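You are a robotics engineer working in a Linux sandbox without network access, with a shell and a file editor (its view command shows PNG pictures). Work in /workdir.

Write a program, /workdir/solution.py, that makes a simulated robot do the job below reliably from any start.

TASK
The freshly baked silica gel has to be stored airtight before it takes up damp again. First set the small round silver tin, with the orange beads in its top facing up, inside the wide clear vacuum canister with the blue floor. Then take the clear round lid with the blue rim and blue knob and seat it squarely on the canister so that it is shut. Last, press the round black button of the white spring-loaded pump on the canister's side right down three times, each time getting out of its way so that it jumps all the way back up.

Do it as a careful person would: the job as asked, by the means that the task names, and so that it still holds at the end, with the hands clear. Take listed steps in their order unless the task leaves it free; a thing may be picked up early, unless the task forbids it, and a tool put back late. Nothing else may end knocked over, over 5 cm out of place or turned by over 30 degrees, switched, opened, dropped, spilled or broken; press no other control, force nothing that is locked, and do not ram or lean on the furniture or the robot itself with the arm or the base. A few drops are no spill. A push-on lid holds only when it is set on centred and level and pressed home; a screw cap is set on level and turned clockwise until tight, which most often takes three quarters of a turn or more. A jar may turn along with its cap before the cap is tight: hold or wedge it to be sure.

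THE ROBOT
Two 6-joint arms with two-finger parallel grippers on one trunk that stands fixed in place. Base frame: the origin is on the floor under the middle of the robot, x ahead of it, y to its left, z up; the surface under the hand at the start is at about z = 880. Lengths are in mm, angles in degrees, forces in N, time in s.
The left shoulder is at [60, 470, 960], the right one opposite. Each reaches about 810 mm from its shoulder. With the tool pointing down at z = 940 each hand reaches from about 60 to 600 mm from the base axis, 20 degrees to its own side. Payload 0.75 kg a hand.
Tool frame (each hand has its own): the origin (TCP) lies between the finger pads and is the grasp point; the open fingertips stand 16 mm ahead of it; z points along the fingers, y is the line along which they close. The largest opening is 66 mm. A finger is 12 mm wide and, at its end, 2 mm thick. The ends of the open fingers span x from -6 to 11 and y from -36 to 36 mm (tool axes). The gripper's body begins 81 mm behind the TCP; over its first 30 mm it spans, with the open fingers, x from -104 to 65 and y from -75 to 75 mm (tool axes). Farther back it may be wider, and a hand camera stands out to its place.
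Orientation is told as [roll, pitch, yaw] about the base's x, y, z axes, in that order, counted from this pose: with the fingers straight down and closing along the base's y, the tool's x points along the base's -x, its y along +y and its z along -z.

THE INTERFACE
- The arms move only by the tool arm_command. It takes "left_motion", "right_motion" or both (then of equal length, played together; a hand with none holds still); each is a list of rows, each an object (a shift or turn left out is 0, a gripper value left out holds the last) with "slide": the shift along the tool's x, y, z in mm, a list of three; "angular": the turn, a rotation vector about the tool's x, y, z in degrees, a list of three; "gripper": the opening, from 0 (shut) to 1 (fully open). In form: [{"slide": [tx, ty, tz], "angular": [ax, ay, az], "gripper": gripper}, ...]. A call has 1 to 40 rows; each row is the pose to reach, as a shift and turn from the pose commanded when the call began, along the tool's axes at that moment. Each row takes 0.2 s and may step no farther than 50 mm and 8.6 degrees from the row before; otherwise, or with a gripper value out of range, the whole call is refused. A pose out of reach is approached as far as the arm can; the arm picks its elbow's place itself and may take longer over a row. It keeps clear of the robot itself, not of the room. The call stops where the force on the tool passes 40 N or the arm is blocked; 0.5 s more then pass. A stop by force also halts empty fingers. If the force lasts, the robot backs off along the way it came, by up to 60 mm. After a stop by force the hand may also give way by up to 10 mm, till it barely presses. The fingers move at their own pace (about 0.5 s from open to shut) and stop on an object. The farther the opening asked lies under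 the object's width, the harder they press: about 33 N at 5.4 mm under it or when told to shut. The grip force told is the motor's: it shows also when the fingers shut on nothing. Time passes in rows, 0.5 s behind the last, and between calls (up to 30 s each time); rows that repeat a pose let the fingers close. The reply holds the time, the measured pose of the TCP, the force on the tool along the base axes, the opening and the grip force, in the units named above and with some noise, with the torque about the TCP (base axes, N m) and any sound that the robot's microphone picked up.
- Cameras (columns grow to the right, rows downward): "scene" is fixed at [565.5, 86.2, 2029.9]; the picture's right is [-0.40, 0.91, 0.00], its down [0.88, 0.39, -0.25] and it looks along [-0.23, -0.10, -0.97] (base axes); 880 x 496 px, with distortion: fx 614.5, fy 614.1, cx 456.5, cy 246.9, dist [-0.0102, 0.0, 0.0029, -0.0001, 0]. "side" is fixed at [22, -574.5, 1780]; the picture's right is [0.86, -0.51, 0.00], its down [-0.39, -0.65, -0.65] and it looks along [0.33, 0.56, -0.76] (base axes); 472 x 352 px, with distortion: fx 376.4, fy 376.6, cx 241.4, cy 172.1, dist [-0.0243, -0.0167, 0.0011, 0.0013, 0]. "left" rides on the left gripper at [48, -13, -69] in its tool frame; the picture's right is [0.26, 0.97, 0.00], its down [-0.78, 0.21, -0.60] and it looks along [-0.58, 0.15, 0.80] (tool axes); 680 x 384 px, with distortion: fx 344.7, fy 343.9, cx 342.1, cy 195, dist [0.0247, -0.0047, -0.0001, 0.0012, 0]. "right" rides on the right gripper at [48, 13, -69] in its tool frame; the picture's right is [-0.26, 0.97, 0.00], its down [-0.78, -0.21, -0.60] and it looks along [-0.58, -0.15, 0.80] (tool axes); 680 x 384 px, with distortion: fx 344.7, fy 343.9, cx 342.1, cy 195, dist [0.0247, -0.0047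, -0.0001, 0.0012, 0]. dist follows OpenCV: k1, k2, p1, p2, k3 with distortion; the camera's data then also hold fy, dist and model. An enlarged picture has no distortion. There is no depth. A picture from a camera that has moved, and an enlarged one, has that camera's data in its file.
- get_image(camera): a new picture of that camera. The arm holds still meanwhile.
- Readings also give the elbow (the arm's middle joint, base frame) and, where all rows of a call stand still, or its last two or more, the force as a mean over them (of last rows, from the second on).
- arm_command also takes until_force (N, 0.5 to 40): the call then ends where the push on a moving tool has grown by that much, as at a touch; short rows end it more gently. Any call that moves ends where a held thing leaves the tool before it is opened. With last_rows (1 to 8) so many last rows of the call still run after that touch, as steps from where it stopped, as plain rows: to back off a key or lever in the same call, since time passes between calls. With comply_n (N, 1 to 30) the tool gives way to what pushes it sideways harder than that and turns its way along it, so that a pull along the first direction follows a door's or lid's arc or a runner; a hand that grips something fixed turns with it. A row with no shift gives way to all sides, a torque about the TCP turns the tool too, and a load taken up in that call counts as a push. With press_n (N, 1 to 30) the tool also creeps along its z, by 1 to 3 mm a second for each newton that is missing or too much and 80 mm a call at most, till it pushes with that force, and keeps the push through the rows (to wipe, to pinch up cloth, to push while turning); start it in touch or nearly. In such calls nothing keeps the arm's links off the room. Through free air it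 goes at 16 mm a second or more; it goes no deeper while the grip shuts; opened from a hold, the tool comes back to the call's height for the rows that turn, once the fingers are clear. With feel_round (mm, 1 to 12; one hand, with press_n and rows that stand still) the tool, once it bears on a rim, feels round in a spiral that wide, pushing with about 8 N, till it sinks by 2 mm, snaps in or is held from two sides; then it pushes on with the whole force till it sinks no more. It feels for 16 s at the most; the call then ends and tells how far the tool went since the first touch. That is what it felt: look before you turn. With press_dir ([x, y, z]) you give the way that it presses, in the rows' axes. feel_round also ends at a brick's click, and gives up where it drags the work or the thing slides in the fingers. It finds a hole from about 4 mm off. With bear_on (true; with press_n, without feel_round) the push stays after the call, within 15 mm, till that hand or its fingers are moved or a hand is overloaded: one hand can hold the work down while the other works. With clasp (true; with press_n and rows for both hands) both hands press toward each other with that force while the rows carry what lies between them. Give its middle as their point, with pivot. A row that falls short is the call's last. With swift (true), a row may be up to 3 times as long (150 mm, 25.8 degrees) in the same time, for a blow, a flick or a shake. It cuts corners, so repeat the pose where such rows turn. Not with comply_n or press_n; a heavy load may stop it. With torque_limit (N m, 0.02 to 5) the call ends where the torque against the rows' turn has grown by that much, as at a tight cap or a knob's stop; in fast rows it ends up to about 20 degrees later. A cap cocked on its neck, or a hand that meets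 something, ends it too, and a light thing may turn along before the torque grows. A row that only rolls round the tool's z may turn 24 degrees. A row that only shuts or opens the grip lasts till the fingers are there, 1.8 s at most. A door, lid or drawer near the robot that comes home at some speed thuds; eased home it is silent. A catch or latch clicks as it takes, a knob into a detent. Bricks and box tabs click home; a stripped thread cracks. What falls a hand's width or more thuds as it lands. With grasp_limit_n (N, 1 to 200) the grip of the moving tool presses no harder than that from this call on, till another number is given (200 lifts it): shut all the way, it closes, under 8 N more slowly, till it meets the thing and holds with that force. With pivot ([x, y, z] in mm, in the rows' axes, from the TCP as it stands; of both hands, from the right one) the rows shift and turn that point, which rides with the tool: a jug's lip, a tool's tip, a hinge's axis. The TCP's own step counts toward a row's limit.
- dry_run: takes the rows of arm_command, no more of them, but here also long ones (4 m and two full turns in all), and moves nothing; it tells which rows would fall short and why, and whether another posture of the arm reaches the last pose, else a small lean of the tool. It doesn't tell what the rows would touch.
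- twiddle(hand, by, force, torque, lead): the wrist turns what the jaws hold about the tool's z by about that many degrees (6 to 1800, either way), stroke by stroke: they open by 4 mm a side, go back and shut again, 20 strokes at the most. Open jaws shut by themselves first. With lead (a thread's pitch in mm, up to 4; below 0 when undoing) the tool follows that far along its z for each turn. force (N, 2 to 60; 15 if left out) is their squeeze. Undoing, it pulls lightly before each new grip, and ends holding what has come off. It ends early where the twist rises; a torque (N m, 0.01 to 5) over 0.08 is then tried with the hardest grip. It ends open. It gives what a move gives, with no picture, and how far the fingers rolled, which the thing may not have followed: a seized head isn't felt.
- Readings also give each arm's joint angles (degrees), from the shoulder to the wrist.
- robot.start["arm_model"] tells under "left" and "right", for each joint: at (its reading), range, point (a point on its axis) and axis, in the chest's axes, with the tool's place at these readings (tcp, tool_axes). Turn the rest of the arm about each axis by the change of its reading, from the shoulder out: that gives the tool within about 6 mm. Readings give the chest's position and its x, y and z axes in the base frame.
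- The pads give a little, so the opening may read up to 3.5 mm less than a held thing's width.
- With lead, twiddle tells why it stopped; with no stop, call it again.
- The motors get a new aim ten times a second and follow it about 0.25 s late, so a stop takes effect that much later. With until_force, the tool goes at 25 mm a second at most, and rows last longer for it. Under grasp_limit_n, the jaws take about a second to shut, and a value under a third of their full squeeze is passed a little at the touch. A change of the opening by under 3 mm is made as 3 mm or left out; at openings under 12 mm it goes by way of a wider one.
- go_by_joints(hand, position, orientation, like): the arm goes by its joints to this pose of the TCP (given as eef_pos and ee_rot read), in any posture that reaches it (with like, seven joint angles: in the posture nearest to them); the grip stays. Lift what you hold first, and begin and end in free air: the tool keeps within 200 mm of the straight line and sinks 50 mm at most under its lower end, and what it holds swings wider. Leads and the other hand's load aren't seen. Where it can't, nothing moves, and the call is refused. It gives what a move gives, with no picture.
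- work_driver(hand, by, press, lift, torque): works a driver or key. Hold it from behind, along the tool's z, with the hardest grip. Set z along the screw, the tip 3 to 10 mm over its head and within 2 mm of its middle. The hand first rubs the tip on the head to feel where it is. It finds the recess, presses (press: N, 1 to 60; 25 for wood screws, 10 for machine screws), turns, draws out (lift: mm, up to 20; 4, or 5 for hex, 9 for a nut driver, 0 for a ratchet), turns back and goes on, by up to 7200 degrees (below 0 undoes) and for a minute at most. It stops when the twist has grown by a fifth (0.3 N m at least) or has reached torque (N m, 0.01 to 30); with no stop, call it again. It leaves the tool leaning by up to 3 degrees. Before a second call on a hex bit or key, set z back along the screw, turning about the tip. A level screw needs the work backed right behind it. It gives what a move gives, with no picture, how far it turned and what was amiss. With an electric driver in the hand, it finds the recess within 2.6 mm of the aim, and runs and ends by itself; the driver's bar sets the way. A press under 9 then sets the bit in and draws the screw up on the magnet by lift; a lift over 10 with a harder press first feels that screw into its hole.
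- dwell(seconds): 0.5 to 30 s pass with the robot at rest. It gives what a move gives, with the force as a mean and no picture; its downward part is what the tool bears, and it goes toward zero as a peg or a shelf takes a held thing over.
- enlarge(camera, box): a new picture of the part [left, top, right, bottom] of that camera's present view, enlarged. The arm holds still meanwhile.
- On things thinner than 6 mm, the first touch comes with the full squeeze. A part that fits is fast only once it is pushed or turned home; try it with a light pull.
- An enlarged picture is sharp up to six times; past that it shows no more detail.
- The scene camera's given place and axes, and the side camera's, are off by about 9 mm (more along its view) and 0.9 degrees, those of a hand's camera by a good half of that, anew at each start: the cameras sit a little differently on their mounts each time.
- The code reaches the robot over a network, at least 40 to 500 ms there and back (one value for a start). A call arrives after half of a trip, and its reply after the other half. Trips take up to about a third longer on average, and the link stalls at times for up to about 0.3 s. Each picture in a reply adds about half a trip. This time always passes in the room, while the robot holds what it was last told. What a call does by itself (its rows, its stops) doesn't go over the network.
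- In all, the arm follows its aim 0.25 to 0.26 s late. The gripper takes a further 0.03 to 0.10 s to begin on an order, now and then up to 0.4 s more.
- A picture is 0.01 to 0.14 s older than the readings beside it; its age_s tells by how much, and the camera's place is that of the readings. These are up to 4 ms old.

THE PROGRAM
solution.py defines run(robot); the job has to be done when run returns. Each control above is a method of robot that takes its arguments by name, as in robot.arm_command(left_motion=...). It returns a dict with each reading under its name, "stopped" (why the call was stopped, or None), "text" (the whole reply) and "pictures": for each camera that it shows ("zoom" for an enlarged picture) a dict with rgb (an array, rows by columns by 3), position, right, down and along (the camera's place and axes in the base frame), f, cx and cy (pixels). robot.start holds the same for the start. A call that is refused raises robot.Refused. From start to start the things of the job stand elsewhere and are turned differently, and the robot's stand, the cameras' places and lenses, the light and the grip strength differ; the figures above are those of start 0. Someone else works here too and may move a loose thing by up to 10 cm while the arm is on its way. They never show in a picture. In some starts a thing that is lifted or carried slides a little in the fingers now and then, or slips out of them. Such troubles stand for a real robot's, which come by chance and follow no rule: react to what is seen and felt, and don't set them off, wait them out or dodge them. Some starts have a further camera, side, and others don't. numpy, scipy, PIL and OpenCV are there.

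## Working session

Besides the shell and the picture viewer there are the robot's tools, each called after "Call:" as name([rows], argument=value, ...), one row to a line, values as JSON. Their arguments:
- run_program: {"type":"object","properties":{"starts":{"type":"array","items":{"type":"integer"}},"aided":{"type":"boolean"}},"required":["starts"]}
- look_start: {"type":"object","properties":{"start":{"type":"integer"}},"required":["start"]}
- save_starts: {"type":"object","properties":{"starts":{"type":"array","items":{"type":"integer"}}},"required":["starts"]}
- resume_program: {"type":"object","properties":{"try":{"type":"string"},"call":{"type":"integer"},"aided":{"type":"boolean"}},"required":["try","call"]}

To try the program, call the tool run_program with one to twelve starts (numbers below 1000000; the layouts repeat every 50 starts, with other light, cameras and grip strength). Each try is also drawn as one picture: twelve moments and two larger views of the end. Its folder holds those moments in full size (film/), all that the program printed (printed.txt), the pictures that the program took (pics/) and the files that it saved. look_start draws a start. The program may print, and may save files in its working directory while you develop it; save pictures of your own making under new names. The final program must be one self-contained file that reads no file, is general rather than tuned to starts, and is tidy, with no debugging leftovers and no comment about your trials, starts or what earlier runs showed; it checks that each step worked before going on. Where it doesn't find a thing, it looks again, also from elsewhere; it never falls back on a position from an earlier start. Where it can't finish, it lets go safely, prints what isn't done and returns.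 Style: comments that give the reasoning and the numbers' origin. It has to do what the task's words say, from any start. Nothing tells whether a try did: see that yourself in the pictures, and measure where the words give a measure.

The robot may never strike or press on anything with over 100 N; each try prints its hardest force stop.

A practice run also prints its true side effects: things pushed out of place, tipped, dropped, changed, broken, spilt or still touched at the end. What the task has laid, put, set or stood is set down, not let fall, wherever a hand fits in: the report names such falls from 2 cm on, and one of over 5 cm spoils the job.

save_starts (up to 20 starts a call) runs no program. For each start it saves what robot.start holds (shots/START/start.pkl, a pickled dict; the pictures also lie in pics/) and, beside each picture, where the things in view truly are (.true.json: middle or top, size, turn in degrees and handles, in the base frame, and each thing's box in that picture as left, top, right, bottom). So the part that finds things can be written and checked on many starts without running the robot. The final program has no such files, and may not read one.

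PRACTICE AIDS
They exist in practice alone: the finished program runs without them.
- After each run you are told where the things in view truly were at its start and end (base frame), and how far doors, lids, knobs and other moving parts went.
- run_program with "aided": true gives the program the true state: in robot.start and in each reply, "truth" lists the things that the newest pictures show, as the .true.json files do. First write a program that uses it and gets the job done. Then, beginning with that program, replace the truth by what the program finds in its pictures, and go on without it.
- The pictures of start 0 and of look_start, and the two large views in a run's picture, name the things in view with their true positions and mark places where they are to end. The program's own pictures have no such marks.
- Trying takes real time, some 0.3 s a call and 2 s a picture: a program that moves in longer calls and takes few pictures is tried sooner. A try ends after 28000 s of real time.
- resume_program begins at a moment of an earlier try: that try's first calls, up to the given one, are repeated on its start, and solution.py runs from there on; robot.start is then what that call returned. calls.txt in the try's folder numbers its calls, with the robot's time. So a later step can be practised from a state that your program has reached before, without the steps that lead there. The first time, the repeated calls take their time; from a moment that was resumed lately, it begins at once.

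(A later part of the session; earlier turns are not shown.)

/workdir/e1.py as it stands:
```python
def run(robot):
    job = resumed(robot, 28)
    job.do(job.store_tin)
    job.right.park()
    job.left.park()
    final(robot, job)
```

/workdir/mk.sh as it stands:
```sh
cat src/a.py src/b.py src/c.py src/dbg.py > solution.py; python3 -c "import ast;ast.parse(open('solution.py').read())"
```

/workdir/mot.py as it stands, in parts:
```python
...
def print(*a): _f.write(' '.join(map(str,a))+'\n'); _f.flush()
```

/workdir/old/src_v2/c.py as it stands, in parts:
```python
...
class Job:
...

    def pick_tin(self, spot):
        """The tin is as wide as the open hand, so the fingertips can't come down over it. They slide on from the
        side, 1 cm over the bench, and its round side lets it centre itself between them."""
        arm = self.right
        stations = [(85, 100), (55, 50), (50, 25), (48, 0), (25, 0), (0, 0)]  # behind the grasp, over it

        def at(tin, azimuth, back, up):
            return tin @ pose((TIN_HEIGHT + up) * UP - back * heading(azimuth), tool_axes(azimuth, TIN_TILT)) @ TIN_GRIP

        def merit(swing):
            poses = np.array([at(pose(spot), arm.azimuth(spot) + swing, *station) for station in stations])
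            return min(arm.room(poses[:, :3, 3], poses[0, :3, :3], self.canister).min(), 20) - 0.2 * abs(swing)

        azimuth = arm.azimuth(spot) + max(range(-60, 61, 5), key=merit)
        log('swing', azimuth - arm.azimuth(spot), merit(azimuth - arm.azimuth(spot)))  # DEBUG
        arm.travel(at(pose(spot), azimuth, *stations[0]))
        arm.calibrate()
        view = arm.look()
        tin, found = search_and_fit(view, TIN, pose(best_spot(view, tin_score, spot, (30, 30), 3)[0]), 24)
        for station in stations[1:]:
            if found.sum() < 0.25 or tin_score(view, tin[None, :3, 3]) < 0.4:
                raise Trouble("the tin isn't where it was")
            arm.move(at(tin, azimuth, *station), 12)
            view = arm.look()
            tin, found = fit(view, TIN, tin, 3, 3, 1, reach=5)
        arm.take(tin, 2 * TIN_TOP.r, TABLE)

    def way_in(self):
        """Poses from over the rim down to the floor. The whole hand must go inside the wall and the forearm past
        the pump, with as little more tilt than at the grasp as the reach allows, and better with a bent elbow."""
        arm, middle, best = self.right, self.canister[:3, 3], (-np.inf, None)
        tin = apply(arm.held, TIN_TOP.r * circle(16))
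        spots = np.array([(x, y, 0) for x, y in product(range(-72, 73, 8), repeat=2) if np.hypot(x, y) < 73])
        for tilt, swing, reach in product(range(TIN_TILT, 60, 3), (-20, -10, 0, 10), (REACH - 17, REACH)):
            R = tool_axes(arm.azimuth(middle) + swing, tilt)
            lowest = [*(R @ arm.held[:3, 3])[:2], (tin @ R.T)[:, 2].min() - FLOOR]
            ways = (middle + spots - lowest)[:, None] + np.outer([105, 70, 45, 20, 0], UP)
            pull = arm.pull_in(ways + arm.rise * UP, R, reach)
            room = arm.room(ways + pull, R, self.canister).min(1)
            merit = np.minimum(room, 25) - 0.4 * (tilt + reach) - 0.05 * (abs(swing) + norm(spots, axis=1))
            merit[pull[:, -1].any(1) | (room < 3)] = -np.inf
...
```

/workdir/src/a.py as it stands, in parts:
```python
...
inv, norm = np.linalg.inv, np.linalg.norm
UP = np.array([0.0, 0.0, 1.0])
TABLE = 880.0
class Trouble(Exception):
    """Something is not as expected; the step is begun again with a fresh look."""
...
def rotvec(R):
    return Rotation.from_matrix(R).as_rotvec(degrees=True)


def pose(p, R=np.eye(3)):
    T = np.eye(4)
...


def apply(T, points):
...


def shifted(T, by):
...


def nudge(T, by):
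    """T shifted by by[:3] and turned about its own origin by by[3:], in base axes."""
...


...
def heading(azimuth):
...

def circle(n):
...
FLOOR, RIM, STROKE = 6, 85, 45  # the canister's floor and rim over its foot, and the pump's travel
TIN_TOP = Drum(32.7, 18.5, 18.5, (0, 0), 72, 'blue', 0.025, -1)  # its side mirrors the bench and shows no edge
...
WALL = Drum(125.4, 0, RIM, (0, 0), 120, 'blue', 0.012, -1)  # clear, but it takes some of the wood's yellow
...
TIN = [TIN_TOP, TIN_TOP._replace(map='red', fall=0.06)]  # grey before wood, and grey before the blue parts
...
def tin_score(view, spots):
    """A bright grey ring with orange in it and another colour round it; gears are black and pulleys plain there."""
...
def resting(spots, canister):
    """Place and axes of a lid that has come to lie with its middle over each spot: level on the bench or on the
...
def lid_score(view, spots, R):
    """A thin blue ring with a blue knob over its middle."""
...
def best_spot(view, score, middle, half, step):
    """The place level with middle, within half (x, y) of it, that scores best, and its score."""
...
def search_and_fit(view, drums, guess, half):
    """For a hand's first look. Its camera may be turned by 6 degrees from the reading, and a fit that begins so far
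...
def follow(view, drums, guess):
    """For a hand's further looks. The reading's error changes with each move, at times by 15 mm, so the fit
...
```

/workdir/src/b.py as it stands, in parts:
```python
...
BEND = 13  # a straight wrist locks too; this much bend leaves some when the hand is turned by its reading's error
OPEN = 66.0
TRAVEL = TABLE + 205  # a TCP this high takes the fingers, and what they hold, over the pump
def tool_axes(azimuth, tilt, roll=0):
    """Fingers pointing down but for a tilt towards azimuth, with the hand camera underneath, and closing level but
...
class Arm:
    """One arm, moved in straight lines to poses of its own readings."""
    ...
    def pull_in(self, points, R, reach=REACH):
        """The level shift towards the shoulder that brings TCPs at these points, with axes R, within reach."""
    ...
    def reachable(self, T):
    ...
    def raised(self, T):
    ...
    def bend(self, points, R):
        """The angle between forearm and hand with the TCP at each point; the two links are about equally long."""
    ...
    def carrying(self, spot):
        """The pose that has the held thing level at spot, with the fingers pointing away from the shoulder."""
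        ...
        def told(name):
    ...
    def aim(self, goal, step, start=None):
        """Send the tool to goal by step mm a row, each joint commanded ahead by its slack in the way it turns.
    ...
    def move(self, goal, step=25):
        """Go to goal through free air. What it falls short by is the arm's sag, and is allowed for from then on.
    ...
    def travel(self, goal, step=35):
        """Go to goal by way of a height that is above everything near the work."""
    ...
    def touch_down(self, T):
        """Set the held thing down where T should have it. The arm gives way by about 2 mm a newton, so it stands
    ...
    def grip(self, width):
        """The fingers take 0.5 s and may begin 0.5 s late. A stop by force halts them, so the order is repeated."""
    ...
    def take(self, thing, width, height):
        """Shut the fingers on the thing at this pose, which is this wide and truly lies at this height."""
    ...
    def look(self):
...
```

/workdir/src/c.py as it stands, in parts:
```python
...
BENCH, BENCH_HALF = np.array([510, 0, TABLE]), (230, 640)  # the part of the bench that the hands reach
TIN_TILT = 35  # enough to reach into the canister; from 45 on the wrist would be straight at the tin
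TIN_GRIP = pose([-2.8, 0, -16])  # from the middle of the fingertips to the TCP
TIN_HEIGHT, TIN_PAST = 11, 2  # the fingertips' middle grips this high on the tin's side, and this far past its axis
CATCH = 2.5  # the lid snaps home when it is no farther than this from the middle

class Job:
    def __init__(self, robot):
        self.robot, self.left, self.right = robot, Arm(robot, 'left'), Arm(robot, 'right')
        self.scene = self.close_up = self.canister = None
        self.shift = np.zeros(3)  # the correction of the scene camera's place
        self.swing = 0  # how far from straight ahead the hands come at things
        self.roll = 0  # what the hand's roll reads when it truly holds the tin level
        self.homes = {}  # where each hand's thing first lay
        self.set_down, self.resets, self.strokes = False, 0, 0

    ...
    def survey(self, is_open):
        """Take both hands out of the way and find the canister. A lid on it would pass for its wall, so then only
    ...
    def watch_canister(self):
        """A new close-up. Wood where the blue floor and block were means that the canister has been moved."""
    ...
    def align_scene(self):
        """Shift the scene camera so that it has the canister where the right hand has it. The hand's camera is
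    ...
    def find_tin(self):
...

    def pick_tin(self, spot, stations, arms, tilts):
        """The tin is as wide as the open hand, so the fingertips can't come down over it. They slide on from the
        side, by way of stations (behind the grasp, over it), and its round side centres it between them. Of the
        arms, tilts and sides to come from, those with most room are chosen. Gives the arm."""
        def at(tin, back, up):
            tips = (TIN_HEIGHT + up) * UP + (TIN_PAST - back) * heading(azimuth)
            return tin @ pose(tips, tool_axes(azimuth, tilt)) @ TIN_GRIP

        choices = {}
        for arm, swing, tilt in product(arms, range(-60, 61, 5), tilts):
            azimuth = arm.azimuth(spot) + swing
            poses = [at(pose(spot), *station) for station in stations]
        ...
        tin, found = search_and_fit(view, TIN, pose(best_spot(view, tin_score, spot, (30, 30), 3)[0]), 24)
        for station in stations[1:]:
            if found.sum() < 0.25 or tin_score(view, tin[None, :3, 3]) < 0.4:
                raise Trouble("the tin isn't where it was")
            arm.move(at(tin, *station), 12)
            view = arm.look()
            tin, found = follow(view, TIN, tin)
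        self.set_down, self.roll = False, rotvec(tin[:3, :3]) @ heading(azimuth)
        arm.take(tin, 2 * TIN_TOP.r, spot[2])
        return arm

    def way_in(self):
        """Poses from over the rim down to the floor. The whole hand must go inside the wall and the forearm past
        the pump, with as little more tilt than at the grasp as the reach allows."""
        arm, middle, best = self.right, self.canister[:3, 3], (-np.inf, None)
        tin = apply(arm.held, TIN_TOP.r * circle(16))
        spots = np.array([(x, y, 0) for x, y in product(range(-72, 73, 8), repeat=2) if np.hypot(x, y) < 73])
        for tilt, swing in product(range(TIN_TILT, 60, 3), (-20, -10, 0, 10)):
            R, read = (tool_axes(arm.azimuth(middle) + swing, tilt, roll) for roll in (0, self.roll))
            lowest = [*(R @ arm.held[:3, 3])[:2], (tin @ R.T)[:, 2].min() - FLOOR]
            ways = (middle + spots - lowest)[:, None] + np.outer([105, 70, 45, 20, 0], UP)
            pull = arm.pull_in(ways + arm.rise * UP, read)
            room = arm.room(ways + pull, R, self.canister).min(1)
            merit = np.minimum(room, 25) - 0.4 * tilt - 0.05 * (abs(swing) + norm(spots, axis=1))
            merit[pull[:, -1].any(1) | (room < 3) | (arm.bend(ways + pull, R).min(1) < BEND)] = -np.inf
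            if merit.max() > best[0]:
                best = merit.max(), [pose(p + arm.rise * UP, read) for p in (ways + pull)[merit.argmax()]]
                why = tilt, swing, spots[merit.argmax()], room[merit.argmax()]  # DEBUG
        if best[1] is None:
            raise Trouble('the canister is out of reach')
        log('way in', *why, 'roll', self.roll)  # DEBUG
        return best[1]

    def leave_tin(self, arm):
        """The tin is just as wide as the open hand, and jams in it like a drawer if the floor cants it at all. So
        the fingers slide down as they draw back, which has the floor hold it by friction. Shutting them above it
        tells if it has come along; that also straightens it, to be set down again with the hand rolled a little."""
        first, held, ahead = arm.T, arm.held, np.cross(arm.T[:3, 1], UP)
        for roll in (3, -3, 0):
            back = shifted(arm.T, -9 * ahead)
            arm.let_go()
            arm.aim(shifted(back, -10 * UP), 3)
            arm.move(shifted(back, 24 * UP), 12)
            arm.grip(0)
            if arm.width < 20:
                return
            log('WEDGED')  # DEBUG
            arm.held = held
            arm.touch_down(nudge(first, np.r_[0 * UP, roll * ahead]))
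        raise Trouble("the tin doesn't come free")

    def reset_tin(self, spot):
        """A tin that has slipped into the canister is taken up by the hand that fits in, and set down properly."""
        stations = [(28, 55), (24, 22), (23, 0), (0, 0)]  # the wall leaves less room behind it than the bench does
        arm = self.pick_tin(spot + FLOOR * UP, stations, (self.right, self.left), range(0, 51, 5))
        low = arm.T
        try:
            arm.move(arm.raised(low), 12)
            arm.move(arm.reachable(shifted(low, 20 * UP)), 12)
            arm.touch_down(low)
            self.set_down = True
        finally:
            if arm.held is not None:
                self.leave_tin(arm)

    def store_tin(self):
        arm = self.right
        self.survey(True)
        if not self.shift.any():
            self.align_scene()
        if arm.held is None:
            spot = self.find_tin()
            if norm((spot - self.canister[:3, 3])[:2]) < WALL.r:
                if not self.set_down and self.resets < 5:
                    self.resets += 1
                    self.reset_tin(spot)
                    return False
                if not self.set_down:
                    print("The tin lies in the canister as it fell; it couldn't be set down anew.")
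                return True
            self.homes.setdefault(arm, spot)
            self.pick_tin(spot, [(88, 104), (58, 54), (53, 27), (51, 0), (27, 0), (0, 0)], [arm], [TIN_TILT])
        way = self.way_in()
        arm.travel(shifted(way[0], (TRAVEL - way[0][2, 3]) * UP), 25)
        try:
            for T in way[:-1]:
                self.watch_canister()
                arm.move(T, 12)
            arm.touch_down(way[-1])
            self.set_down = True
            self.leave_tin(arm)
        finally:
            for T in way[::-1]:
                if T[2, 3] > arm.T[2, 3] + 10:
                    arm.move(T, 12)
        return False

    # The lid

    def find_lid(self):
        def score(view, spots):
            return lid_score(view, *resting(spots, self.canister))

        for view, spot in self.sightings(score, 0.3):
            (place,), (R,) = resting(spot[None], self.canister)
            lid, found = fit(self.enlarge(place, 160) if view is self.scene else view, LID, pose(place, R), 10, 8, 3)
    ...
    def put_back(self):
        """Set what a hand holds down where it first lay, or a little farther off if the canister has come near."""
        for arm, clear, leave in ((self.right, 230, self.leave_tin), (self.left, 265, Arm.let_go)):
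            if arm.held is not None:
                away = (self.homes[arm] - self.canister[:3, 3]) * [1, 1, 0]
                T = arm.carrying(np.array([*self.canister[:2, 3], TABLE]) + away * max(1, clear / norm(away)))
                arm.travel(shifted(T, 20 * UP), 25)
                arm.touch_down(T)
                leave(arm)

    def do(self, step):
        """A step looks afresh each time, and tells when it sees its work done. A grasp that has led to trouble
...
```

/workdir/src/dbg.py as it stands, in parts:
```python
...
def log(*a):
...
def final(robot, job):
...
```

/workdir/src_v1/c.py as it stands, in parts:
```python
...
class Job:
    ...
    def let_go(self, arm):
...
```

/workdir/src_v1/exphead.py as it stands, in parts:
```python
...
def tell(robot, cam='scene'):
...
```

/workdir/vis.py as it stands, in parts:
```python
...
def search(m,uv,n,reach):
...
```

```bash
cd /workdir && python3 - <<'EOF'
p='src/c.py'; s=open(p).read()
s=s.replace("TIN_HEIGHT, TIN_PAST = 11, 2","TIN_HEIGHT, TIN_PAST = 9, 4")
old=s[s.index("    def way_in(self):"):s.index("    def leave_tin")]
new='''    def way_in(self, arm, azimuth, tilts, swings):
        """Poses from over the rim down to the floor. The whole hand must go inside the wall and the forearm past
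        the pump, with as little more tilt than at the grasp as the reach allows."""
        middle, best = self.canister[:3, 3], (-np.inf, None)
        tin = apply(arm.held, TIN_TOP.r * circle(16))
        spots = np.array([(x, y, 0) for x, y in product(range(-72, 73, 8), repeat=2) if np.hypot(x, y) < 73])
        for tilt, swing in product(tilts, swings):
            R, read = (tool_axes(azimuth + swing, tilt, roll) for roll in (0, self.roll))
            lowest = [*(R @ arm.held[:3, 3])[:2], (tin @ R.T)[:, 2].min() - FLOOR]
            ways = (middle + spots - lowest)[:, None] + np.outer([105, 70, 45, 20, 0], UP)
            pull = arm.pull_in(ways + arm.rise * UP, read)
            room = arm.room(ways + pull, R, self.canister).min(1)
            merit = np.minimum(room, 25) - 0.4 * tilt - 0.05 * (abs(swing) + norm(spots, axis=1))
            merit[pull[:, -1].any(1) | (room < 3) | (arm.bend(ways + pull, R).min(1) < BEND)] = -np.inf
            if merit.max() > best[0]:
                best = merit.max(), [pose(p + arm.rise * UP, read) for p in (ways + pull)[merit.argmax()]]
                why = tilt, swing, spots[merit.argmax()], room[merit.argmax()]  # DEBUG
        if best[1] is None:
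            raise Trouble('the canister is out of reach')
        log('way in', *why, 'roll', self.roll)  # DEBUG
        return best[1]

'''
s=s.replace(old,new)
old=s[s.index("    def reset_tin(self, spot):"):s.index("    def store_tin")]
new='''    def reset_tin(self, spot):
        """A tin that has slipped into the canister is taken up by the hand that fits in, and set down properly."""
        stations = [(28, 55), (24, 22), (23, 0), (0, 0)]  # the wall leaves less room behind it than the bench does
        arm, azimuth, tilt = self.pick_tin(spot + FLOOR * UP, stations, (self.right, self.left), range(0, 51, 5))
        try:
            *_, over, low = self.way_in(arm, azimuth, [tilt], [0])
            arm.move(arm.reachable(shifted(arm.T, 20 * UP)), 12)
            arm.move(over, 12)
            arm.touch_down(low)
            self.set_down = True
        finally:
            if arm.held is not None:
                self.leave_tin(arm)

'''
s=s.replace(old,new)
s=s.replace("""        arm.take(tin, 2 * TIN_TOP.r, spot[2])
        return arm
""","""        arm.take(tin, 2 * TIN_TOP.r, spot[2])
        return arm, azimuth, tilt
""")
s=s.replace("those with most room are chosen. Gives the arm.","those with most room are chosen, and told.")
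s=s.replace("        way = self.way_in()\n","        way = self.way_in(arm, arm.azimuth(self.canister[:3, 3]), range(TIN_TILT, 60, 3), (-20, -10, 0, 10))\n")
open(p,'w').write(s)
EOF
cat src/a.py src/b.py src/c.py src/dbg.py src/exphead.py e1.py > solution.py
```

```text
(no output)
```

Call:
resume_program(try="runs/039_start78", call=48, aided=true)

```text
start 78: the program ran to its end; ended at 133 s after 32 calls; force stops 0; side effects: fresh gel was dropped, not set down; silica gel tin was let fall 8 cm into its place; picture: runs/044_start78/film.png
truly, at the start (base frame, mm): silica gel tin middle [502.0, -318.0, 891.0], turned -105.0 degrees; vacuum canister inside top [540.0, 60.0, 886.0], turned 0.0 degrees; canister lid middle [500.0, 350.0, 898.0], turned 90.0 degrees; vacuum canister middle [540.0, 37.0, 922.0], turned 0.0 degrees; vacuum pump middle [490.0, -90.0, 1014.0], slid to -0.0 (shut 0.0, open 45.0); glue dauber middle [660.0, -480.0, 928.0], turned -90.0 degrees
truly, at the end (base frame, mm): silica gel tin middle [539.0, 61.0, 897.0], turned -73.0 degrees; vacuum canister inside top [540.0, 60.0, 886.0], turned 0.0 degrees; canister lid middle [500.0, 350.0, 898.0], turned 90.0 degrees; vacuum canister middle [540.0, 37.0, 922.0], turned 0.0 degrees; vacuum pump middle [490.0, -90.0, 1014.0], slid to -0.0 (shut 0.0, open 45.0); glue dauber middle [660.0, -480.0, 928.0], turned -90.0 degrees
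truly, parts that move: vacuum pump slides from 0 (shut) to 45 (open) mm: -0 at the start, -0 to -0 on the way, -0 at the end; air valve slides from 0 (shut) to 2 (open) mm: -0 at the start, -0 to -0 on the way, -0 at the end; assembly bench drawer three slides from 0 (shut) to 380 (open) mm: 0 at the start, 0 to 0 on the way, 0 at the end; assembly bench drawer two slides from 0 (shut) to 380 (open) mm: 0 at the start, 0 to 0 on the way, 0 at the end
```

```bash
cd /workdir && for f in $(grep -l "has been moved" runs/*/log.txt); do echo "== $f"; grep -B3 -m1 "TROUBLE the canister has" $f | sed -E 's/err (\[[^]]*\]) \[[^]]*\] sag \[[^]]*\]/\1/' | cut -c1-120; grep "can S" $f | sed -E 's/.*true//' | uniq | tr '\n' ' '; echo; done; python3 - <<'EOF'
import glob,re
for f in sorted(glob.glob('/workdir/runs/*/log.txt')):
    L=open(f).read().split('\n')
    c=[re.search(r'true (\[[^]]*\])',l).group(1) for l in L if re.search(r'fit\d+ (can|pump|plate) .*true \[',l)]
    c=[eval(x) for x in c]
    if c and max(abs(a[0]-c[0][0])+abs(a[1]-c[0][1]) for a in c)>15: print(f,c[0],c[-1])
EOF
```

```text
== runs/035_start25/log.txt
  l [ 497  300 1085] [-1.8  1.1 -7.5] F [  1  -1 -11] w 39.1  
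  l [ 550   40 1081] [ 1.9 -3.9 -4.8] F [-26  23 -15] w 39.1  
bare 8 86
TROUBLE the canister has been moved
 [540.0, 10.0, 886.0] 
/workdir/runs/016_start8/log.txt [405.0, -16.0, 886.0] [406.0, -34.0, 886.0]
/workdir/runs/028_start24/log.txt [490.0, 60.0, 886.0] [491.0, 48.0, 886.0]
```

```bash
cd /workdir && python3 - <<'EOF'
p='src/c.py'; s=open(p).read()
old=s[s.index("    def pick_tin(self"):s.index("    # The lid")]
new='''    def pick_tin(self, spot):
        """The tin is as wide as the open hand, so the fingertips can't come down over it. They slide on from the
        side that has most room, and its round side centres it between them."""
        arm, choices = self.right, {}

        def at(tin, back, up):
            tips = (TIN_HEIGHT + up) * UP + (TIN_PAST - back) * heading(azimuth)
            return tin @ pose(tips, tool_axes(azimuth, TIN_TILT)) @ TIN_GRIP

        for swing in range(-60, 61, 5):
            azimuth = arm.azimuth(spot) + swing
            poses = [at(pose(spot), *station) for station in TIN_WAY]
            R, points = poses[0][:3, :3], np.array([arm.raised(poses[0]), *poses])[:, :3, 3]
            way = np.linspace(points[:-1], points[1:], 4)
            room = arm.room(way, R, self.canister).min()
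            if room > 3 and arm.bend(way, R).min() > BEND and not arm.pull_in(points[1:], R).any():
                choices[azimuth] = min(room, 20) - 0.2 * abs(swing - self.swing)
        if not choices:
            raise Trouble('the right hand has no room to take the tin')
        azimuth = max(choices, key=choices.get)
        log('swing', azimuth - arm.azimuth(spot), 'merit', max(choices.values()))  # DEBUG
        arm.travel(at(pose(spot), *TIN_WAY[0]))
        view = arm.look()
        tin, found = search_and_fit(view, TIN, pose(best_spot(view, tin_score, spot, (30, 30), 3)[0]), 24)
        for station in TIN_WAY[1:]:
            if found.sum() < 0.25 or tin_score(view, tin[None, :3, 3]) < 0.4:
                raise Trouble("the tin isn't where it was")
            arm.move(at(tin, *station), 12)
            view = arm.look()
            tin, found = follow(view, TIN, tin)
        self.set_down, self.roll = False, rotvec(tin[:3, :3]) @ heading(azimuth)
        arm.take(tin, 2 * TIN_TOP.r, TABLE)

    def way_in(self):
        """Poses from over the rim down to the floor. The whole hand must go inside the wall and the forearm past
        the pump, with as little more tilt than at the grasp as the reach allows."""
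        arm, middle, best = self.right, self.canister[:3, 3], (-np.inf, None)
        tin = apply(arm.held, TIN_TOP.r * circle(16))
        spots = np.array([(x, y, 0) for x, y in product(range(-72, 73, 8), repeat=2) if np.hypot(x, y) < 73])
        for tilt, swing in product(range(TIN_TILT, 60, 3), (-20, -10, 0, 10)):
            R, read = (tool_axes(arm.azimuth(middle) + swing, tilt, roll) for roll in (0, self.roll))
            lowest = [*(R @ arm.held[:3, 3])[:2], (tin @ R.T)[:, 2].min() - FLOOR]
            ways = (middle + spots - lowest)[:, None] + np.outer([105, 70, 45, 20, 0], UP)
            pull = arm.pull_in(ways + arm.rise * UP, read)
            room = arm.room(ways + pull, R, self.canister).min(1)
            merit = np.minimum(room, 25) - 0.4 * tilt - 0.05 * (abs(swing) + norm(spots, axis=1))
            merit[pull[:, -1].any(1) | (room < 3) | (arm.bend(ways + pull, R).min(1) < BEND)] = -np.inf
            if merit.max() > best[0]:
                best = merit.max(), [pose(p + arm.rise * UP, read) for p in (ways + pull)[merit.argmax()]]
                why = tilt, swing, spots[merit.argmax()], room[merit.argmax()]  # DEBUG
        if best[1] is None:
            raise Trouble('the canister is out of reach')
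        log('way in', *why, 'roll', self.roll)  # DEBUG
        return best[1]

    def leave_tin(self):
        """The tin is just as wide as the open hand, and jams in it like a drawer if the floor cants it at all. So
        the fingers slide down as they draw back, which has the floor hold it by friction. Shutting them above it
        tells if it has come along; that also straightens it, to be set down again with the hand rolled a little."""
        arm = self.right
        first, held, ahead = arm.T, arm.held, np.cross(arm.T[:3, 1], UP)
        for roll in (3, -3, 0):
            back = shifted(arm.T, -9 * ahead)
            arm.let_go()
            arm.aim(shifted(back, -10 * UP), 3)
            arm.move(shifted(back, 24 * UP), 12)
            arm.grip(0)
            if arm.width < 20:
                return
            log('WEDGED')  # DEBUG
            arm.held = held
            arm.touch_down(nudge(first, np.r_[0 * UP, roll * ahead]))
        raise Trouble("the tin doesn't come free")

    def store_tin(self):
        arm = self.right
        self.survey(True)
        if not self.shift.any():
            self.align_scene()
        if arm.held is None:
            spot = self.find_tin()
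            if norm((spot - self.canister[:3, 3])[:2]) < WALL.r:
                if not self.set_down:
                    print('The tin is in the canister with its beads up, but it fell there and was not set down.')
                return True
            self.homes.setdefault(arm, spot)
            self.pick_tin(spot)
        way = self.way_in()
        arm.travel(shifted(way[0], (TRAVEL - way[0][2, 3]) * UP), 25)
        try:
            for T in way[:-1]:
                self.watch_canister()
                arm.move(T, 12)
            arm.touch_down(way[-1])
            self.set_down = True
            self.leave_tin()
        finally:
            for T in way[::-1]:
                if T[2, 3] > arm.T[2, 3] + 10:
                    arm.move(T, 12)
        return False

'''
s=s.replace(old,new)
s=s.replace("CATCH = 2.5","TIN_WAY = [(88, 104), (58, 54), (53, 27), (51, 0), (27, 0), (0, 0)]  # stations behind the grasp, and over it\nCATCH = 2.5")
s=s.replace("self.set_down, self.resets, self.strokes = False, 0, 0","self.set_down, self.strokes = False, 0")
s=s.replace("(self.left, 265, Arm.let_go)","(self.left, 265, self.left.let_go)").replace("                leave(arm)\n","                leave()\n")
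open(p,'w').write(s)
EOF
grep -n "calibrate" src/*.py; sh mk.sh; cat s.sh
```

```text
src/b.py:77:        # The hand camera in the tool's axes, as the interface gives it; calibrate corrects it.
src/b.py:80:        self.calibrated = False
src/b.py:286:    def calibrate(self):
src/b.py:288:        if self.calibrated:
src/b.py:312:            self.mount, self.calibrated = nudge(self.mount, x), True
src/c.py:95:        arm.calibrate()
src/c.py:245:        arm.calibrate()
for d in runs/$1_start*; do echo "== $d"; grep -E "TROUBLE|END|WEDGED|stroke|stopped|way in|HEARD" $d/log.txt | sed -E 's/^ +([lr]) \[.*\] F/\1 F/' | cut -c1-130 | grep -v "HEARD snap\|HEARD click" | awk '/^stroke/{s=s" "$2; next} {print} END{print "strokes" s}'; done
```

Call:
run_program(starts=[24,25], aided=true)

```text
start 24: the program ran to its end; ended at 169 s after 135 calls; force stops 0; side effects: none; picture: runs/045_start24/film.png
truly, at the start (base frame, mm): silica gel tin middle [447.0, -229.0, 891.0], turned 119.0 degrees; vacuum canister inside top [490.0, 60.0, 886.0], turned 0.0 degrees; canister lid middle [450.0, 350.0, 898.0], turned 90.0 degrees; vacuum canister middle [490.0, 37.0, 922.0], turned 0.0 degrees; vacuum pump middle [440.0, -90.0, 1014.0], slid to -0.0 (shut 0.0, open 45.0); air valve middle [545.0, -90.0, 922.0], slid to -0.0 (shut 0.0, open 2.0); star knob middle [618.0, 502.0, 897.0], turned 68.0 degrees; star knob middle [620.0, 441.0, 897.0], turned 36.0 degrees; star knob middle [619.0, 377.0, 897.0], turned 31.0 degrees; parts tray middle [650.0, 440.0, 889.0], turned -90.0 degrees
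truly, at the end (base frame, mm): silica gel tin middle [508.0, 80.0, 897.0], turned 139.0 degrees; vacuum canister inside top [490.0, 60.0, 886.0], turned 0.0 degrees; canister lid middle [490.0, 60.0, 984.0], turned 60.0 degrees; vacuum canister middle [490.0, 37.0, 922.0], turned 0.0 degrees; vacuum pump middle [440.0, -90.0, 1014.0], slid to -0.0 (shut 0.0, open 45.0); glue dauber middle [610.0, -480.0, 928.0], turned -90.0 degrees; spiral vase middle [620.0, -350.0, 940.0], turned -43.0 degrees; glue tin middle [610.0, -570.0, 885.0], turned 90.0 degrees; star knob middle [618.0, 502.0, 897.0], turned 68.0 degrees; star knob middle [620.0, 441.0, 897.0], turned 36.0 degrees; star knob middle [619.0, 377.0, 897.0], turned 31.0 degrees
truly, parts that move: vacuum pump slides from 0 (shut) to 45 (open) mm: -0 at the start, -0 to 45 on the way, -0 at the end; air valve slides from 0 (shut) to 2 (open) mm: -0 at the start, -0 to -0 on the way, -0 at the end; assembly bench drawer three slides from 0 (shut) to 380 (open) mm: 0 at the start, 0 to 0 on the way, 0 at the end; printer twenty-one power switch turns from -9 (shut) to 9 (open) degrees: 9 at the start, 9 to 9 on the way, 9 at the end
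what the left hand held has slipped out; looking again

start 25: the program ran to its end; ended at 157 s after 123 calls; force stops 0; side effects: none; picture: runs/045_start25/film.png
truly, at the start (base frame, mm): silica gel tin middle [438.0, -249.0, 891.0], turned 134.0 degrees; vacuum canister inside top [540.0, 10.0, 886.0], turned 0.0 degrees; canister lid middle [500.0, 300.0, 898.0], turned 90.0 degrees; vacuum canister middle [540.0, -13.0, 922.0], turned 0.0 degrees; vacuum pump middle [490.0, -140.0, 1014.0], slid to -0.0 (shut 0.0, open 45.0); air valve middle [595.0, -140.0, 922.0], slid to -0.0 (shut 0.0, open 2.0)
truly, at the end (base frame, mm): silica gel tin middle [594.0, 29.0, 897.0], turned 140.0 degrees; vacuum canister inside top [543.0, 8.0, 886.0], turned 0.0 degrees; canister lid middle [543.0, 8.0, 984.0], turned 77.0 degrees; vacuum canister middle [544.0, -15.0, 922.0], turned 0.0 degrees; vacuum pump middle [494.0, -142.0, 1014.0], slid to -0.0 (shut 0.0, open 45.0); glue dauber middle [660.0, -530.0, 928.0], turned -90.0 degrees
truly, parts that move: vacuum pump slides from 0 (shut) to 45 (open) mm: -0 at the start, -0 to 45 on the way, -0 at the end; air valve slides from 0 (shut) to 2 (open) mm: -0 at the start, -0 to -0 on the way, -0 at the end; assembly bench drawer three slides from 0 (shut) to 380 (open) mm: 0 at the start, 0 to 0 on the way, 0 at the end; assembly bench drawer two slides from 0 (shut) to 380 (open) mm: 0 at the start, 0 to 0 on the way, 0 at the end; printer twenty-one power switch turns from -9 (shut) to 9 (open) degrees: 9 at the start, 9 to 9 on the way, 9 at the end
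```

```bash
cd /workdir && sh s.sh 045; grep -A22 "way in" runs/045_start25/log.txt | cut -c1-150; grep -E "fit[0-9]+ (can|pump) S" runs/045_start25/log.txt | sed -E 's/.*true//' | uniq -c
```

```text
== runs/045_start24
way in 35 0 [16 16  0] 17.7 roll -0.78
l F [-1  2 -1] w 0.0 stopped in row 8 (left hand): the held thing left the tool; the comman 
TROUBLE what the left hand held has slipped out
END [508.0, 80.0, 897.0] 0 [490.0, 60.0, 886.0] [490.0, 60.0, 984.0] 0
strokes 43.58 43.39 43.59
== runs/045_start25
way in 44 -10 [40 24  0] 23.98 roll -3.2
END [594.0, 29.0, 897.0] 0 [543.0, 8.0, 886.0] [543.0, 8.0, 984.0] 0
strokes 43.23 43.18 43.3
way in 44 -10 [40 24  0] 23.98 roll -3.2
  r [ 433 -237 1085] err [ 0.1 -2.3 -3. ] [-0.1  0.   0.3] sag [2 1 1] F [  0   2 -10] w 64.6  
  r [ 540   -5 1085] err [ 2.9  6.  -7.9] [-0.6  0.2  0.1] sag [2 3 4] F [-21 -24 -11] w 64.3  
bare 0 86
  r [ 559   15 1022] err [-1.6 -4.  -0.3] [-0.3  0.1 -0.1] sag [-1 -3 12] F [4 4 7] w 64.3  
bare 0 86
  r [566  24 987] err [ 0.9  2.2 -0.4] [-0.1 -0.2  0.1] sag [ 0  1 13] F [-22 -24  -4] w 64.3  
bare 0 86
  r [571  29 962] err [-1.5 -0.6 -0.7] [ 0.2  0.  -0.1] sag [-1 -1 13] F [3 5 7] w 64.3  
bare 0 86
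  r [575  33 937] err [-0.7 -1.5  0.6] [-0.  -0.   0.1] sag [ 1  0 14] F [-17 -18   0] w 64.3  
  r [577  35 903] err [1.5 0.1 9.4] [ 0.5 -0.7  0.1] sag [ 2  1 13] F [-3 -5  9] w 64.3  
  r [577  35 893] err [ 3.1  2.  18.7] [ 0.9 -2.   0.5] sag [ 2  1 13] F [10 10 15] w 64.3  
  r [580  37 912] err [0.6 1.1 0.2] [ 0.2 -0.2  0.2] sag [ 2  1 13] F [-2 -2  6] w 64.3  
  r [580  37 912] err [ 0.1  0.5 -7.5] [-0.3  0.3  0.1] sag [ 2  1 13] F [-10 -10   0] w 66.0  
  r [573  32 902] err [0.3 2.1 1.2] [ 0.2 -0.4 -0.2] sag [ 2  1 13] F [26 28 -2] w 66.0  
  r [573  32 936] err [ 1.2  1.4 -1.8] [ 0.1 -0.  -0. ] sag [ 2  1 13] F [ 8  9 -7] w 66.0  
  r [573  32 936] err [1.6 1.5 1.3] [ 0.5 -0.1 -0. ] sag [ 0  0 15] F [22 26 -2] w 0.0  
  r [571  29 962] err [-0.  -1.  -3.1] [-0.1  0.4  0.1] sag [ 0  0 15] F [-20 -22  -5] w 0.0  
  r [566  24 987] err [1.7 2.1 4. ] [ 0.2 -0.2  0. ] sag [ 0  1 18] F [ 5  5 -6] w 0.0  
  r [ 559   15 1022] err [-0.3  1.  -0.8] [-0.1 -0.2 -0.1] sag [-1 -1 14] F [24 27  4] w 0.0  
  r [ 540   -4 1085] err [-0.3  0.9  4. ] [ 0.2 -0.1  0.1] sag [-1 -2 15] F [ 8  9 -3] w 0.0  
  r [ 290 -475 1160] err [-2.3 -3.1 10.2] [ 1.5 -0.7 -0.2] sag [-1 -3 11] F [ 2  2 -8] w 0.0  
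      4  [540.0, 10.0, 886.0]
      1  [540.0, 9.0, 886.0]
      2  [542.0, 7.0, 886.0]
```

```bash
cd /workdir && grep -n "" runs/045_start25/calls.txt | sed -n 44,62p | cut -c1-130
cat > e3.py <<'EOF'
def run(robot):
    job = Job(robot); arm = job.left
    job.survey(True); job.align_scene()
    for name, score, least in (('tin', tin_score, 0), ('valve', valve_score, 0), ('lid', lambda v, s: lid_score(v, *resting(s, job.canister)), 0)):
        log('VIEWS', name)
        if name == 'tin':
            views = list(job.views())
        for v in views:
            log('   ', v.T[:3, 3], *best_spot(v, score, BENCH, BENCH_HALF, 3.5))
    drops = [(200, 100), (135, 95), (60, 70)]
    real = job.press_lid_home
    def fake():
        if not drops:
            return real()
        off, az = drops.pop(0)
        arm.travel(arm.reachable(arm.carrying(job.canister[:3, 3] + off * heading(az) + 170 * UP)), 25)
        log('DROP', off, az)
        arm.grip(OPEN); arm.held = None
        tell(robot)
        raise Trouble('dropped for the test')
    job.press_lid_home = fake
    log('DONE', job.do(job.seat_lid))
    final(robot, job)
EOF
cat src/a.py src/b.py src/c.py src/dbg.py src/exphead.py e3.py > solution.py
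```

```text
44:44 62.0 s arm_command
45:45 62.2 s get_image
46:46 62.6 s enlarge
47:47 63.3 s get_image
48:48 63.6 s enlarge
49:49 64.4 s enlarge
50:50 67.0 s arm_command
51:51 68.5 s arm_command
52:52 68.7 s get_image
53:53 69.1 s get_image
54:54 71.7 s arm_command
55:55 71.9 s get_image
56:56 73.8 s arm_command
57:57 74.0 s get_image
58:58 75.6 s arm_command
59:59 76.0 s get_image
60:60 77.9 s arm_command
61:61 80.6 s arm_command
62:62 83.7 s arm_command
```

Call:
run_program(starts=[12], aided=true)

```text
start 12: the program ran to its end; ended at 130 s after 110 calls; force stops 0; side effects: none; picture: runs/046_start12/film.png
truly, at the start (base frame, mm): silica gel tin middle [490.0, -237.0, 891.0], turned -102.0 degrees; vacuum canister inside top [540.0, 10.0, 886.0], turned 0.0 degrees; canister lid middle [500.0, 300.0, 898.0], turned 90.0 degrees; vacuum canister middle [540.0, -13.0, 922.0], turned 0.0 degrees; vacuum pump middle [490.0, -140.0, 1014.0], slid to -0.0 (shut 0.0, open 45.0); air valve middle [595.0, -140.0, 922.0], slid to -0.0 (shut 0.0, open 2.0)
truly, at the end (base frame, mm): silica gel tin middle [490.0, -237.0, 891.0], turned -102.0 degrees; vacuum canister inside top [540.0, 10.0, 886.0], turned 0.0 degrees; canister lid middle [540.0, 10.0, 984.0], turned 81.0 degrees; vacuum canister middle [540.0, -13.0, 922.0], turned 0.0 degrees; vacuum pump middle [490.0, -140.0, 1014.0], slid to -0.0 (shut 0.0, open 45.0); glue dauber middle [660.0, -530.0, 928.0], turned -90.0 degrees
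truly, parts that move: vacuum pump slides from 0 (shut) to 45 (open) mm: -0 at the start, -0 to -0 on the way, -0 at the end; air valve slides from 0 (shut) to 2 (open) mm: -0 at the start, -0 to -0 on the way, -0 at the end; assembly bench drawer three slides from 0 (shut) to 380 (open) mm: 0 at the start, 0 to 0 on the way, 0 at the end; assembly bench drawer two slides from 0 (shut) to 380 (open) mm: 0 at the start, 0 to 0 on the way, 0 at the end; printer twenty-one power switch turns from -9 (shut) to 9 (open) degrees: 9 at the start, 9 to 9 on the way, 9 at the end
dropped for the test; looking again
dropped for the test; looking again
dropped for the test; looking again
```

```bash
cd /workdir && grep -vE "^  [lr] " runs/046_start12/log.txt | cut -c1-170 | grep -v "^bare"
```

```text
sighting [ 612.5 -143.   880. ] 0.97337615
  fit1 can S [557.6   9.  882.6] [ 0.08 -0.56 -0.81] [0.88 0.77 1.   1.  ] true [540.0, 10.0, 886.0]
right mount [ 2.5  4.  -0.1 -0.3 -0.1 -0.4] 0.89
  fit2 can H [527.8  19.7 883. ] [ 3.2  2.9 -0.4] [0.66 0.53 1.   0.25] true [540.0, 10.0, 886.0]
  fit3 can H [527.8  19.7 883. ] [ 3.2  2.9 -0.4] [0.66 0.53 1.   0.25] true [540.0, 10.0, 886.0]
shift [-16.6  -3.6  -2.6] level [541.1   5.4 881.3]
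VIEWS tin
    [ 663.6 -113.3 1918. ] [ 486.5 -244.5  880. ] 1.0
    [1349.   267.5 1916.6] [ 483.  -251.5  880. ] 0.9873553
    [ 200.4 -303.6 1258.9] [ 465.5 -227.   880. ] 1.0
    [ 274.6 -414.5 1259.5] [ 665.  -272.5  880. ] 0.37443733
    [ 209.6  300.6 1257.3] [ 640.5 -160.5  880. ] 0.57136595
    [ 278.   418.8 1257.2] [654.5 441.5 880. ] 0.7087343
VIEWS valve
    [ 663.6 -113.3 1918. ] [ 595. -143.  880.] 0.98635167
    [1349.   267.5 1916.6] [ 595.  -146.5  880. ] 0.50209194
    [ 200.4 -303.6 1258.9] [ 563.5 -136.   880. ] 0.7557616
    [ 274.6 -414.5 1259.5] [ 451.5 -104.5  880. ] 0.49247628
    [ 209.6  300.6 1257.3] [ 570.5 -143.   880. ] 0.41000766
    [ 278.   418.8 1257.2] [350. 319. 880.] 0.38796672
VIEWS lid
    [ 663.6 -113.3 1918. ] [504. 291. 880.] 1.0
    [1349.   267.5 1916.6] [493.5 291.  880. ] 1.0
    [ 200.4 -303.6 1258.9] [504.  336.5 880. ] 0.22729002
    [ 274.6 -414.5 1259.5] [346.5 -97.5 880. ] 0.17574593
    [ 209.6  300.6 1257.3] [500.5 287.5 880. ] 0.6614863
    [ 278.   418.8 1257.2] [493.5 294.5 880. ] 0.7013696
  fit4 pump S [540.9   5.5 880. ] [ 0.08 -0.56 -0.74] [1. 1.] true [540.0, 10.0, 886.0]
sighting [504. 291. 880.] 1.0
  fit5 lid S [504.9 295.9 880.6] [ 0.04 -0.77 -0.  ] [0.95 1.   0.75] true [500.0, 300.0, 898.0] 0
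off seat [-39.7 289.9 -84.4]
lid tilt 41 swerve -15.0
left mount [ 5.  -0.9 -4.2 -0.  -0.1 -0.2] 0.96
  fit6 lid H [499.1 299.6 880.4] [ 0.66 -0.63  0.08] [0.47 0.49 0.86] true [500.0, 300.0, 898.0] 0
  fit7 lid H [499.1 299.6 880.4] [ 0.67 -0.61  0.08] [0.47 0.48 0.86] true [500.0, 300.0, 898.0] 0
  fit8 lid H [499.4 301.  880.8] [ 1.2 -1.1  0.1] [0.28 0.4  0.89] true [500.0, 300.0, 898.0] 0
  fit9 lid H [498.8 301.1 881. ] [ 1.1 -1.1  0.1] [0.28 0.31 0.64] true [500.0, 300.0, 898.0] 0
  fit10 lid H [498.  300.6 880.4] [ 1.  -1.7  0.1] [0.12 0.09 0.58] true [500.0, 300.0, 898.0] 0
DROP 200 100
   lid [505.0, 216.0, 948.0] 24 can [540.0, 10.0, 886.0]
TROUBLE dropped for the test
  fit11 pump S [541.    5.5 880. ] [ 0.08 -0.56 -0.76] [1. 1.] true [540.0, 10.0, 886.0]
sighting [507.5 203.5 880. ] 0.9002573
  fit12 lid S [510.  205.  931.5] [-23.7  -3.5   0.1] [0.89 1.   0.58] true [506.0, 217.0, 948.0] 24
off seat [-33.1 199.2 -33.5]
lid tilt 41 swerve 0.0
  fit13 lid H [506.1 208.  931.1] [-23.   -2.5   1.8] [0.55 0.6  0.89] true [506.0, 217.0, 948.0] 24
  fit14 lid H [506.1 208.  931.1] [-23.   -2.5   1.8] [0.55 0.6  0.89] true [506.0, 217.0, 948.0] 24
  fit15 lid H [507.1 209.7 930.9] [-22.1  -3.7   2. ] [0.24 0.36 0.83] true [506.0, 217.0, 948.0] 24
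  fit16 lid H [506.2 210.  931.2] [-22.3  -3.7   2. ] [0.23 0.21 0.58] true [506.0, 217.0, 948.0] 24
  fit17 lid H [506.  210.4 931. ] [-22.1  -3.6   2. ] [0.07 0.1  0.5 ] true [506.0, 217.0, 948.0] 24
DROP 135 95
   lid [519.0, 210.0, 951.0] 25 can [540.0, 10.0, 886.0]
TROUBLE dropped for the test
  fit18 pump S [540.9   5.4 880. ] [ 0.08 -0.56 -0.76] [1. 1.] true [540.0, 10.0, 886.0]
sighting [521.5 196.5 880. ] 0.875
  fit19 lid S [523.2 197.9 933.9] [-24.8  -3.6  -0.2] [0.82 1.   0.44] true [519.0, 210.0, 950.0] 25
off seat [-19.8 192.3 -31.1]
lid tilt 41 swerve 15.0
  fit20 lid H [519.8 200.7 933.5] [-23.9  -2.2   1.4] [0.59 0.62 0.83] true [519.0, 210.0, 950.0] 25
  fit21 lid H [519.8 200.7 933.4] [-23.9  -2.2   1.4] [0.59 0.62 0.83] true [519.0, 210.0, 950.0] 25
  fit22 lid H [519.7 203.1 933.4] [-23.2  -3.5   1.7] [0.35 0.44 0.89] true [519.0, 210.0, 950.0] 25
  fit23 lid H [519.5 202.6 933.2] [-23.1  -3.6   1.7] [0.23 0.23 0.61] true [519.0, 210.0, 950.0] 25
  fit24 lid H [519.7 202.6 933.3] [-23.1  -3.6   1.7] [0.11 0.12 0.67] true [519.0, 210.0, 950.0] 25
DROP 60 70
   lid [562.0, 59.0, 983.0] 0 can [540.0, 10.0, 886.0]
TROUBLE dropped for the test
  fit25 pump S [540.8   5.4 880. ] [ 0.08 -0.56 -0.77] [1. 1.] true [540.0, 10.0, 886.0]
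sighting [563.5  53.  880. ] 0.80607986
  fit26 lid S [563.1  54.1 966.3] [ 0.04 -0.98 -0.  ] [0.78 0.97 0.92] true [562.0, 59.0, 983.0] 0
off seat [22.4 49.1  1.1]
lid tilt 41 swerve -15.0
  fit27 lid H [560.7  59.  965.8] [ 0.48 -0.63 -0.04] [0.28 0.45 0.78] true [562.0, 59.0, 983.0] 0
  fit28 lid H [560.7  59.  965.7] [ 0.46 -0.61 -0.04] [0.28 0.44 0.75] true [562.0, 59.0, 983.0] 0
  fit29 lid H [561.9  61.  966.4] [ 0.9 -1.  -0. ] [0.22 0.53 0.83] true [562.0, 59.0, 983.0] 0
  fit30 lid H [560.8  61.8 966.6] [ 0.9 -1.  -0. ] [0.12 0.41 0.5 ] true [562.0, 59.0, 983.0] 0
  fit31 lid H [559.3  62.1 966.7] [ 0.9 -1.2 -0. ] [0.03 0.21 0.5 ] true [562.0, 59.0, 983.0] 0
  fit32 pump S [540.8   5.4 880. ] [ 0.08 -0.56 -0.77] [1. 1.] true [540.0, 10.0, 886.0]
  fit33 lid S [544.9  -3.7 966. ] [ 0.31 -0.57 -0.76] [0.69 0.74] true [545.0, 1.0, 983.0] 0
miss [ 5.1 -8.9  0.9]
  fit34 pump S [540.8   5.5 880. ] [ 0.08 -0.56 -0.77] [1. 1.] true [540.0, 10.0, 886.0]
  fit35 lid S [540.2   5.6 966.6] [ 0.2  -0.57 -0.77] [0.67 0.73] true [540.0, 10.0, 985.0] 0
miss [0.3 0.2 1.6]
  fit36 pump S [540.8   5.5 880. ] [ 0.08 -0.57 -0.77] [1. 1.] true [540.0, 10.0, 886.0]
sighting [539.    7.5 880. ] 0.89878386
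  fit37 lid S [540.2   5.1 966. ] [ 0.18 -0.98 -0.  ] [0.82 1.   0.89] true [540.0, 10.0, 984.0] 0
off seat [ 0.2 -0.2  1. ]
DONE True
END [490.0, -237.0, 891.0] 0 [540.0, 10.0, 886.0] [540.0, 10.0, 984.0] 0
```

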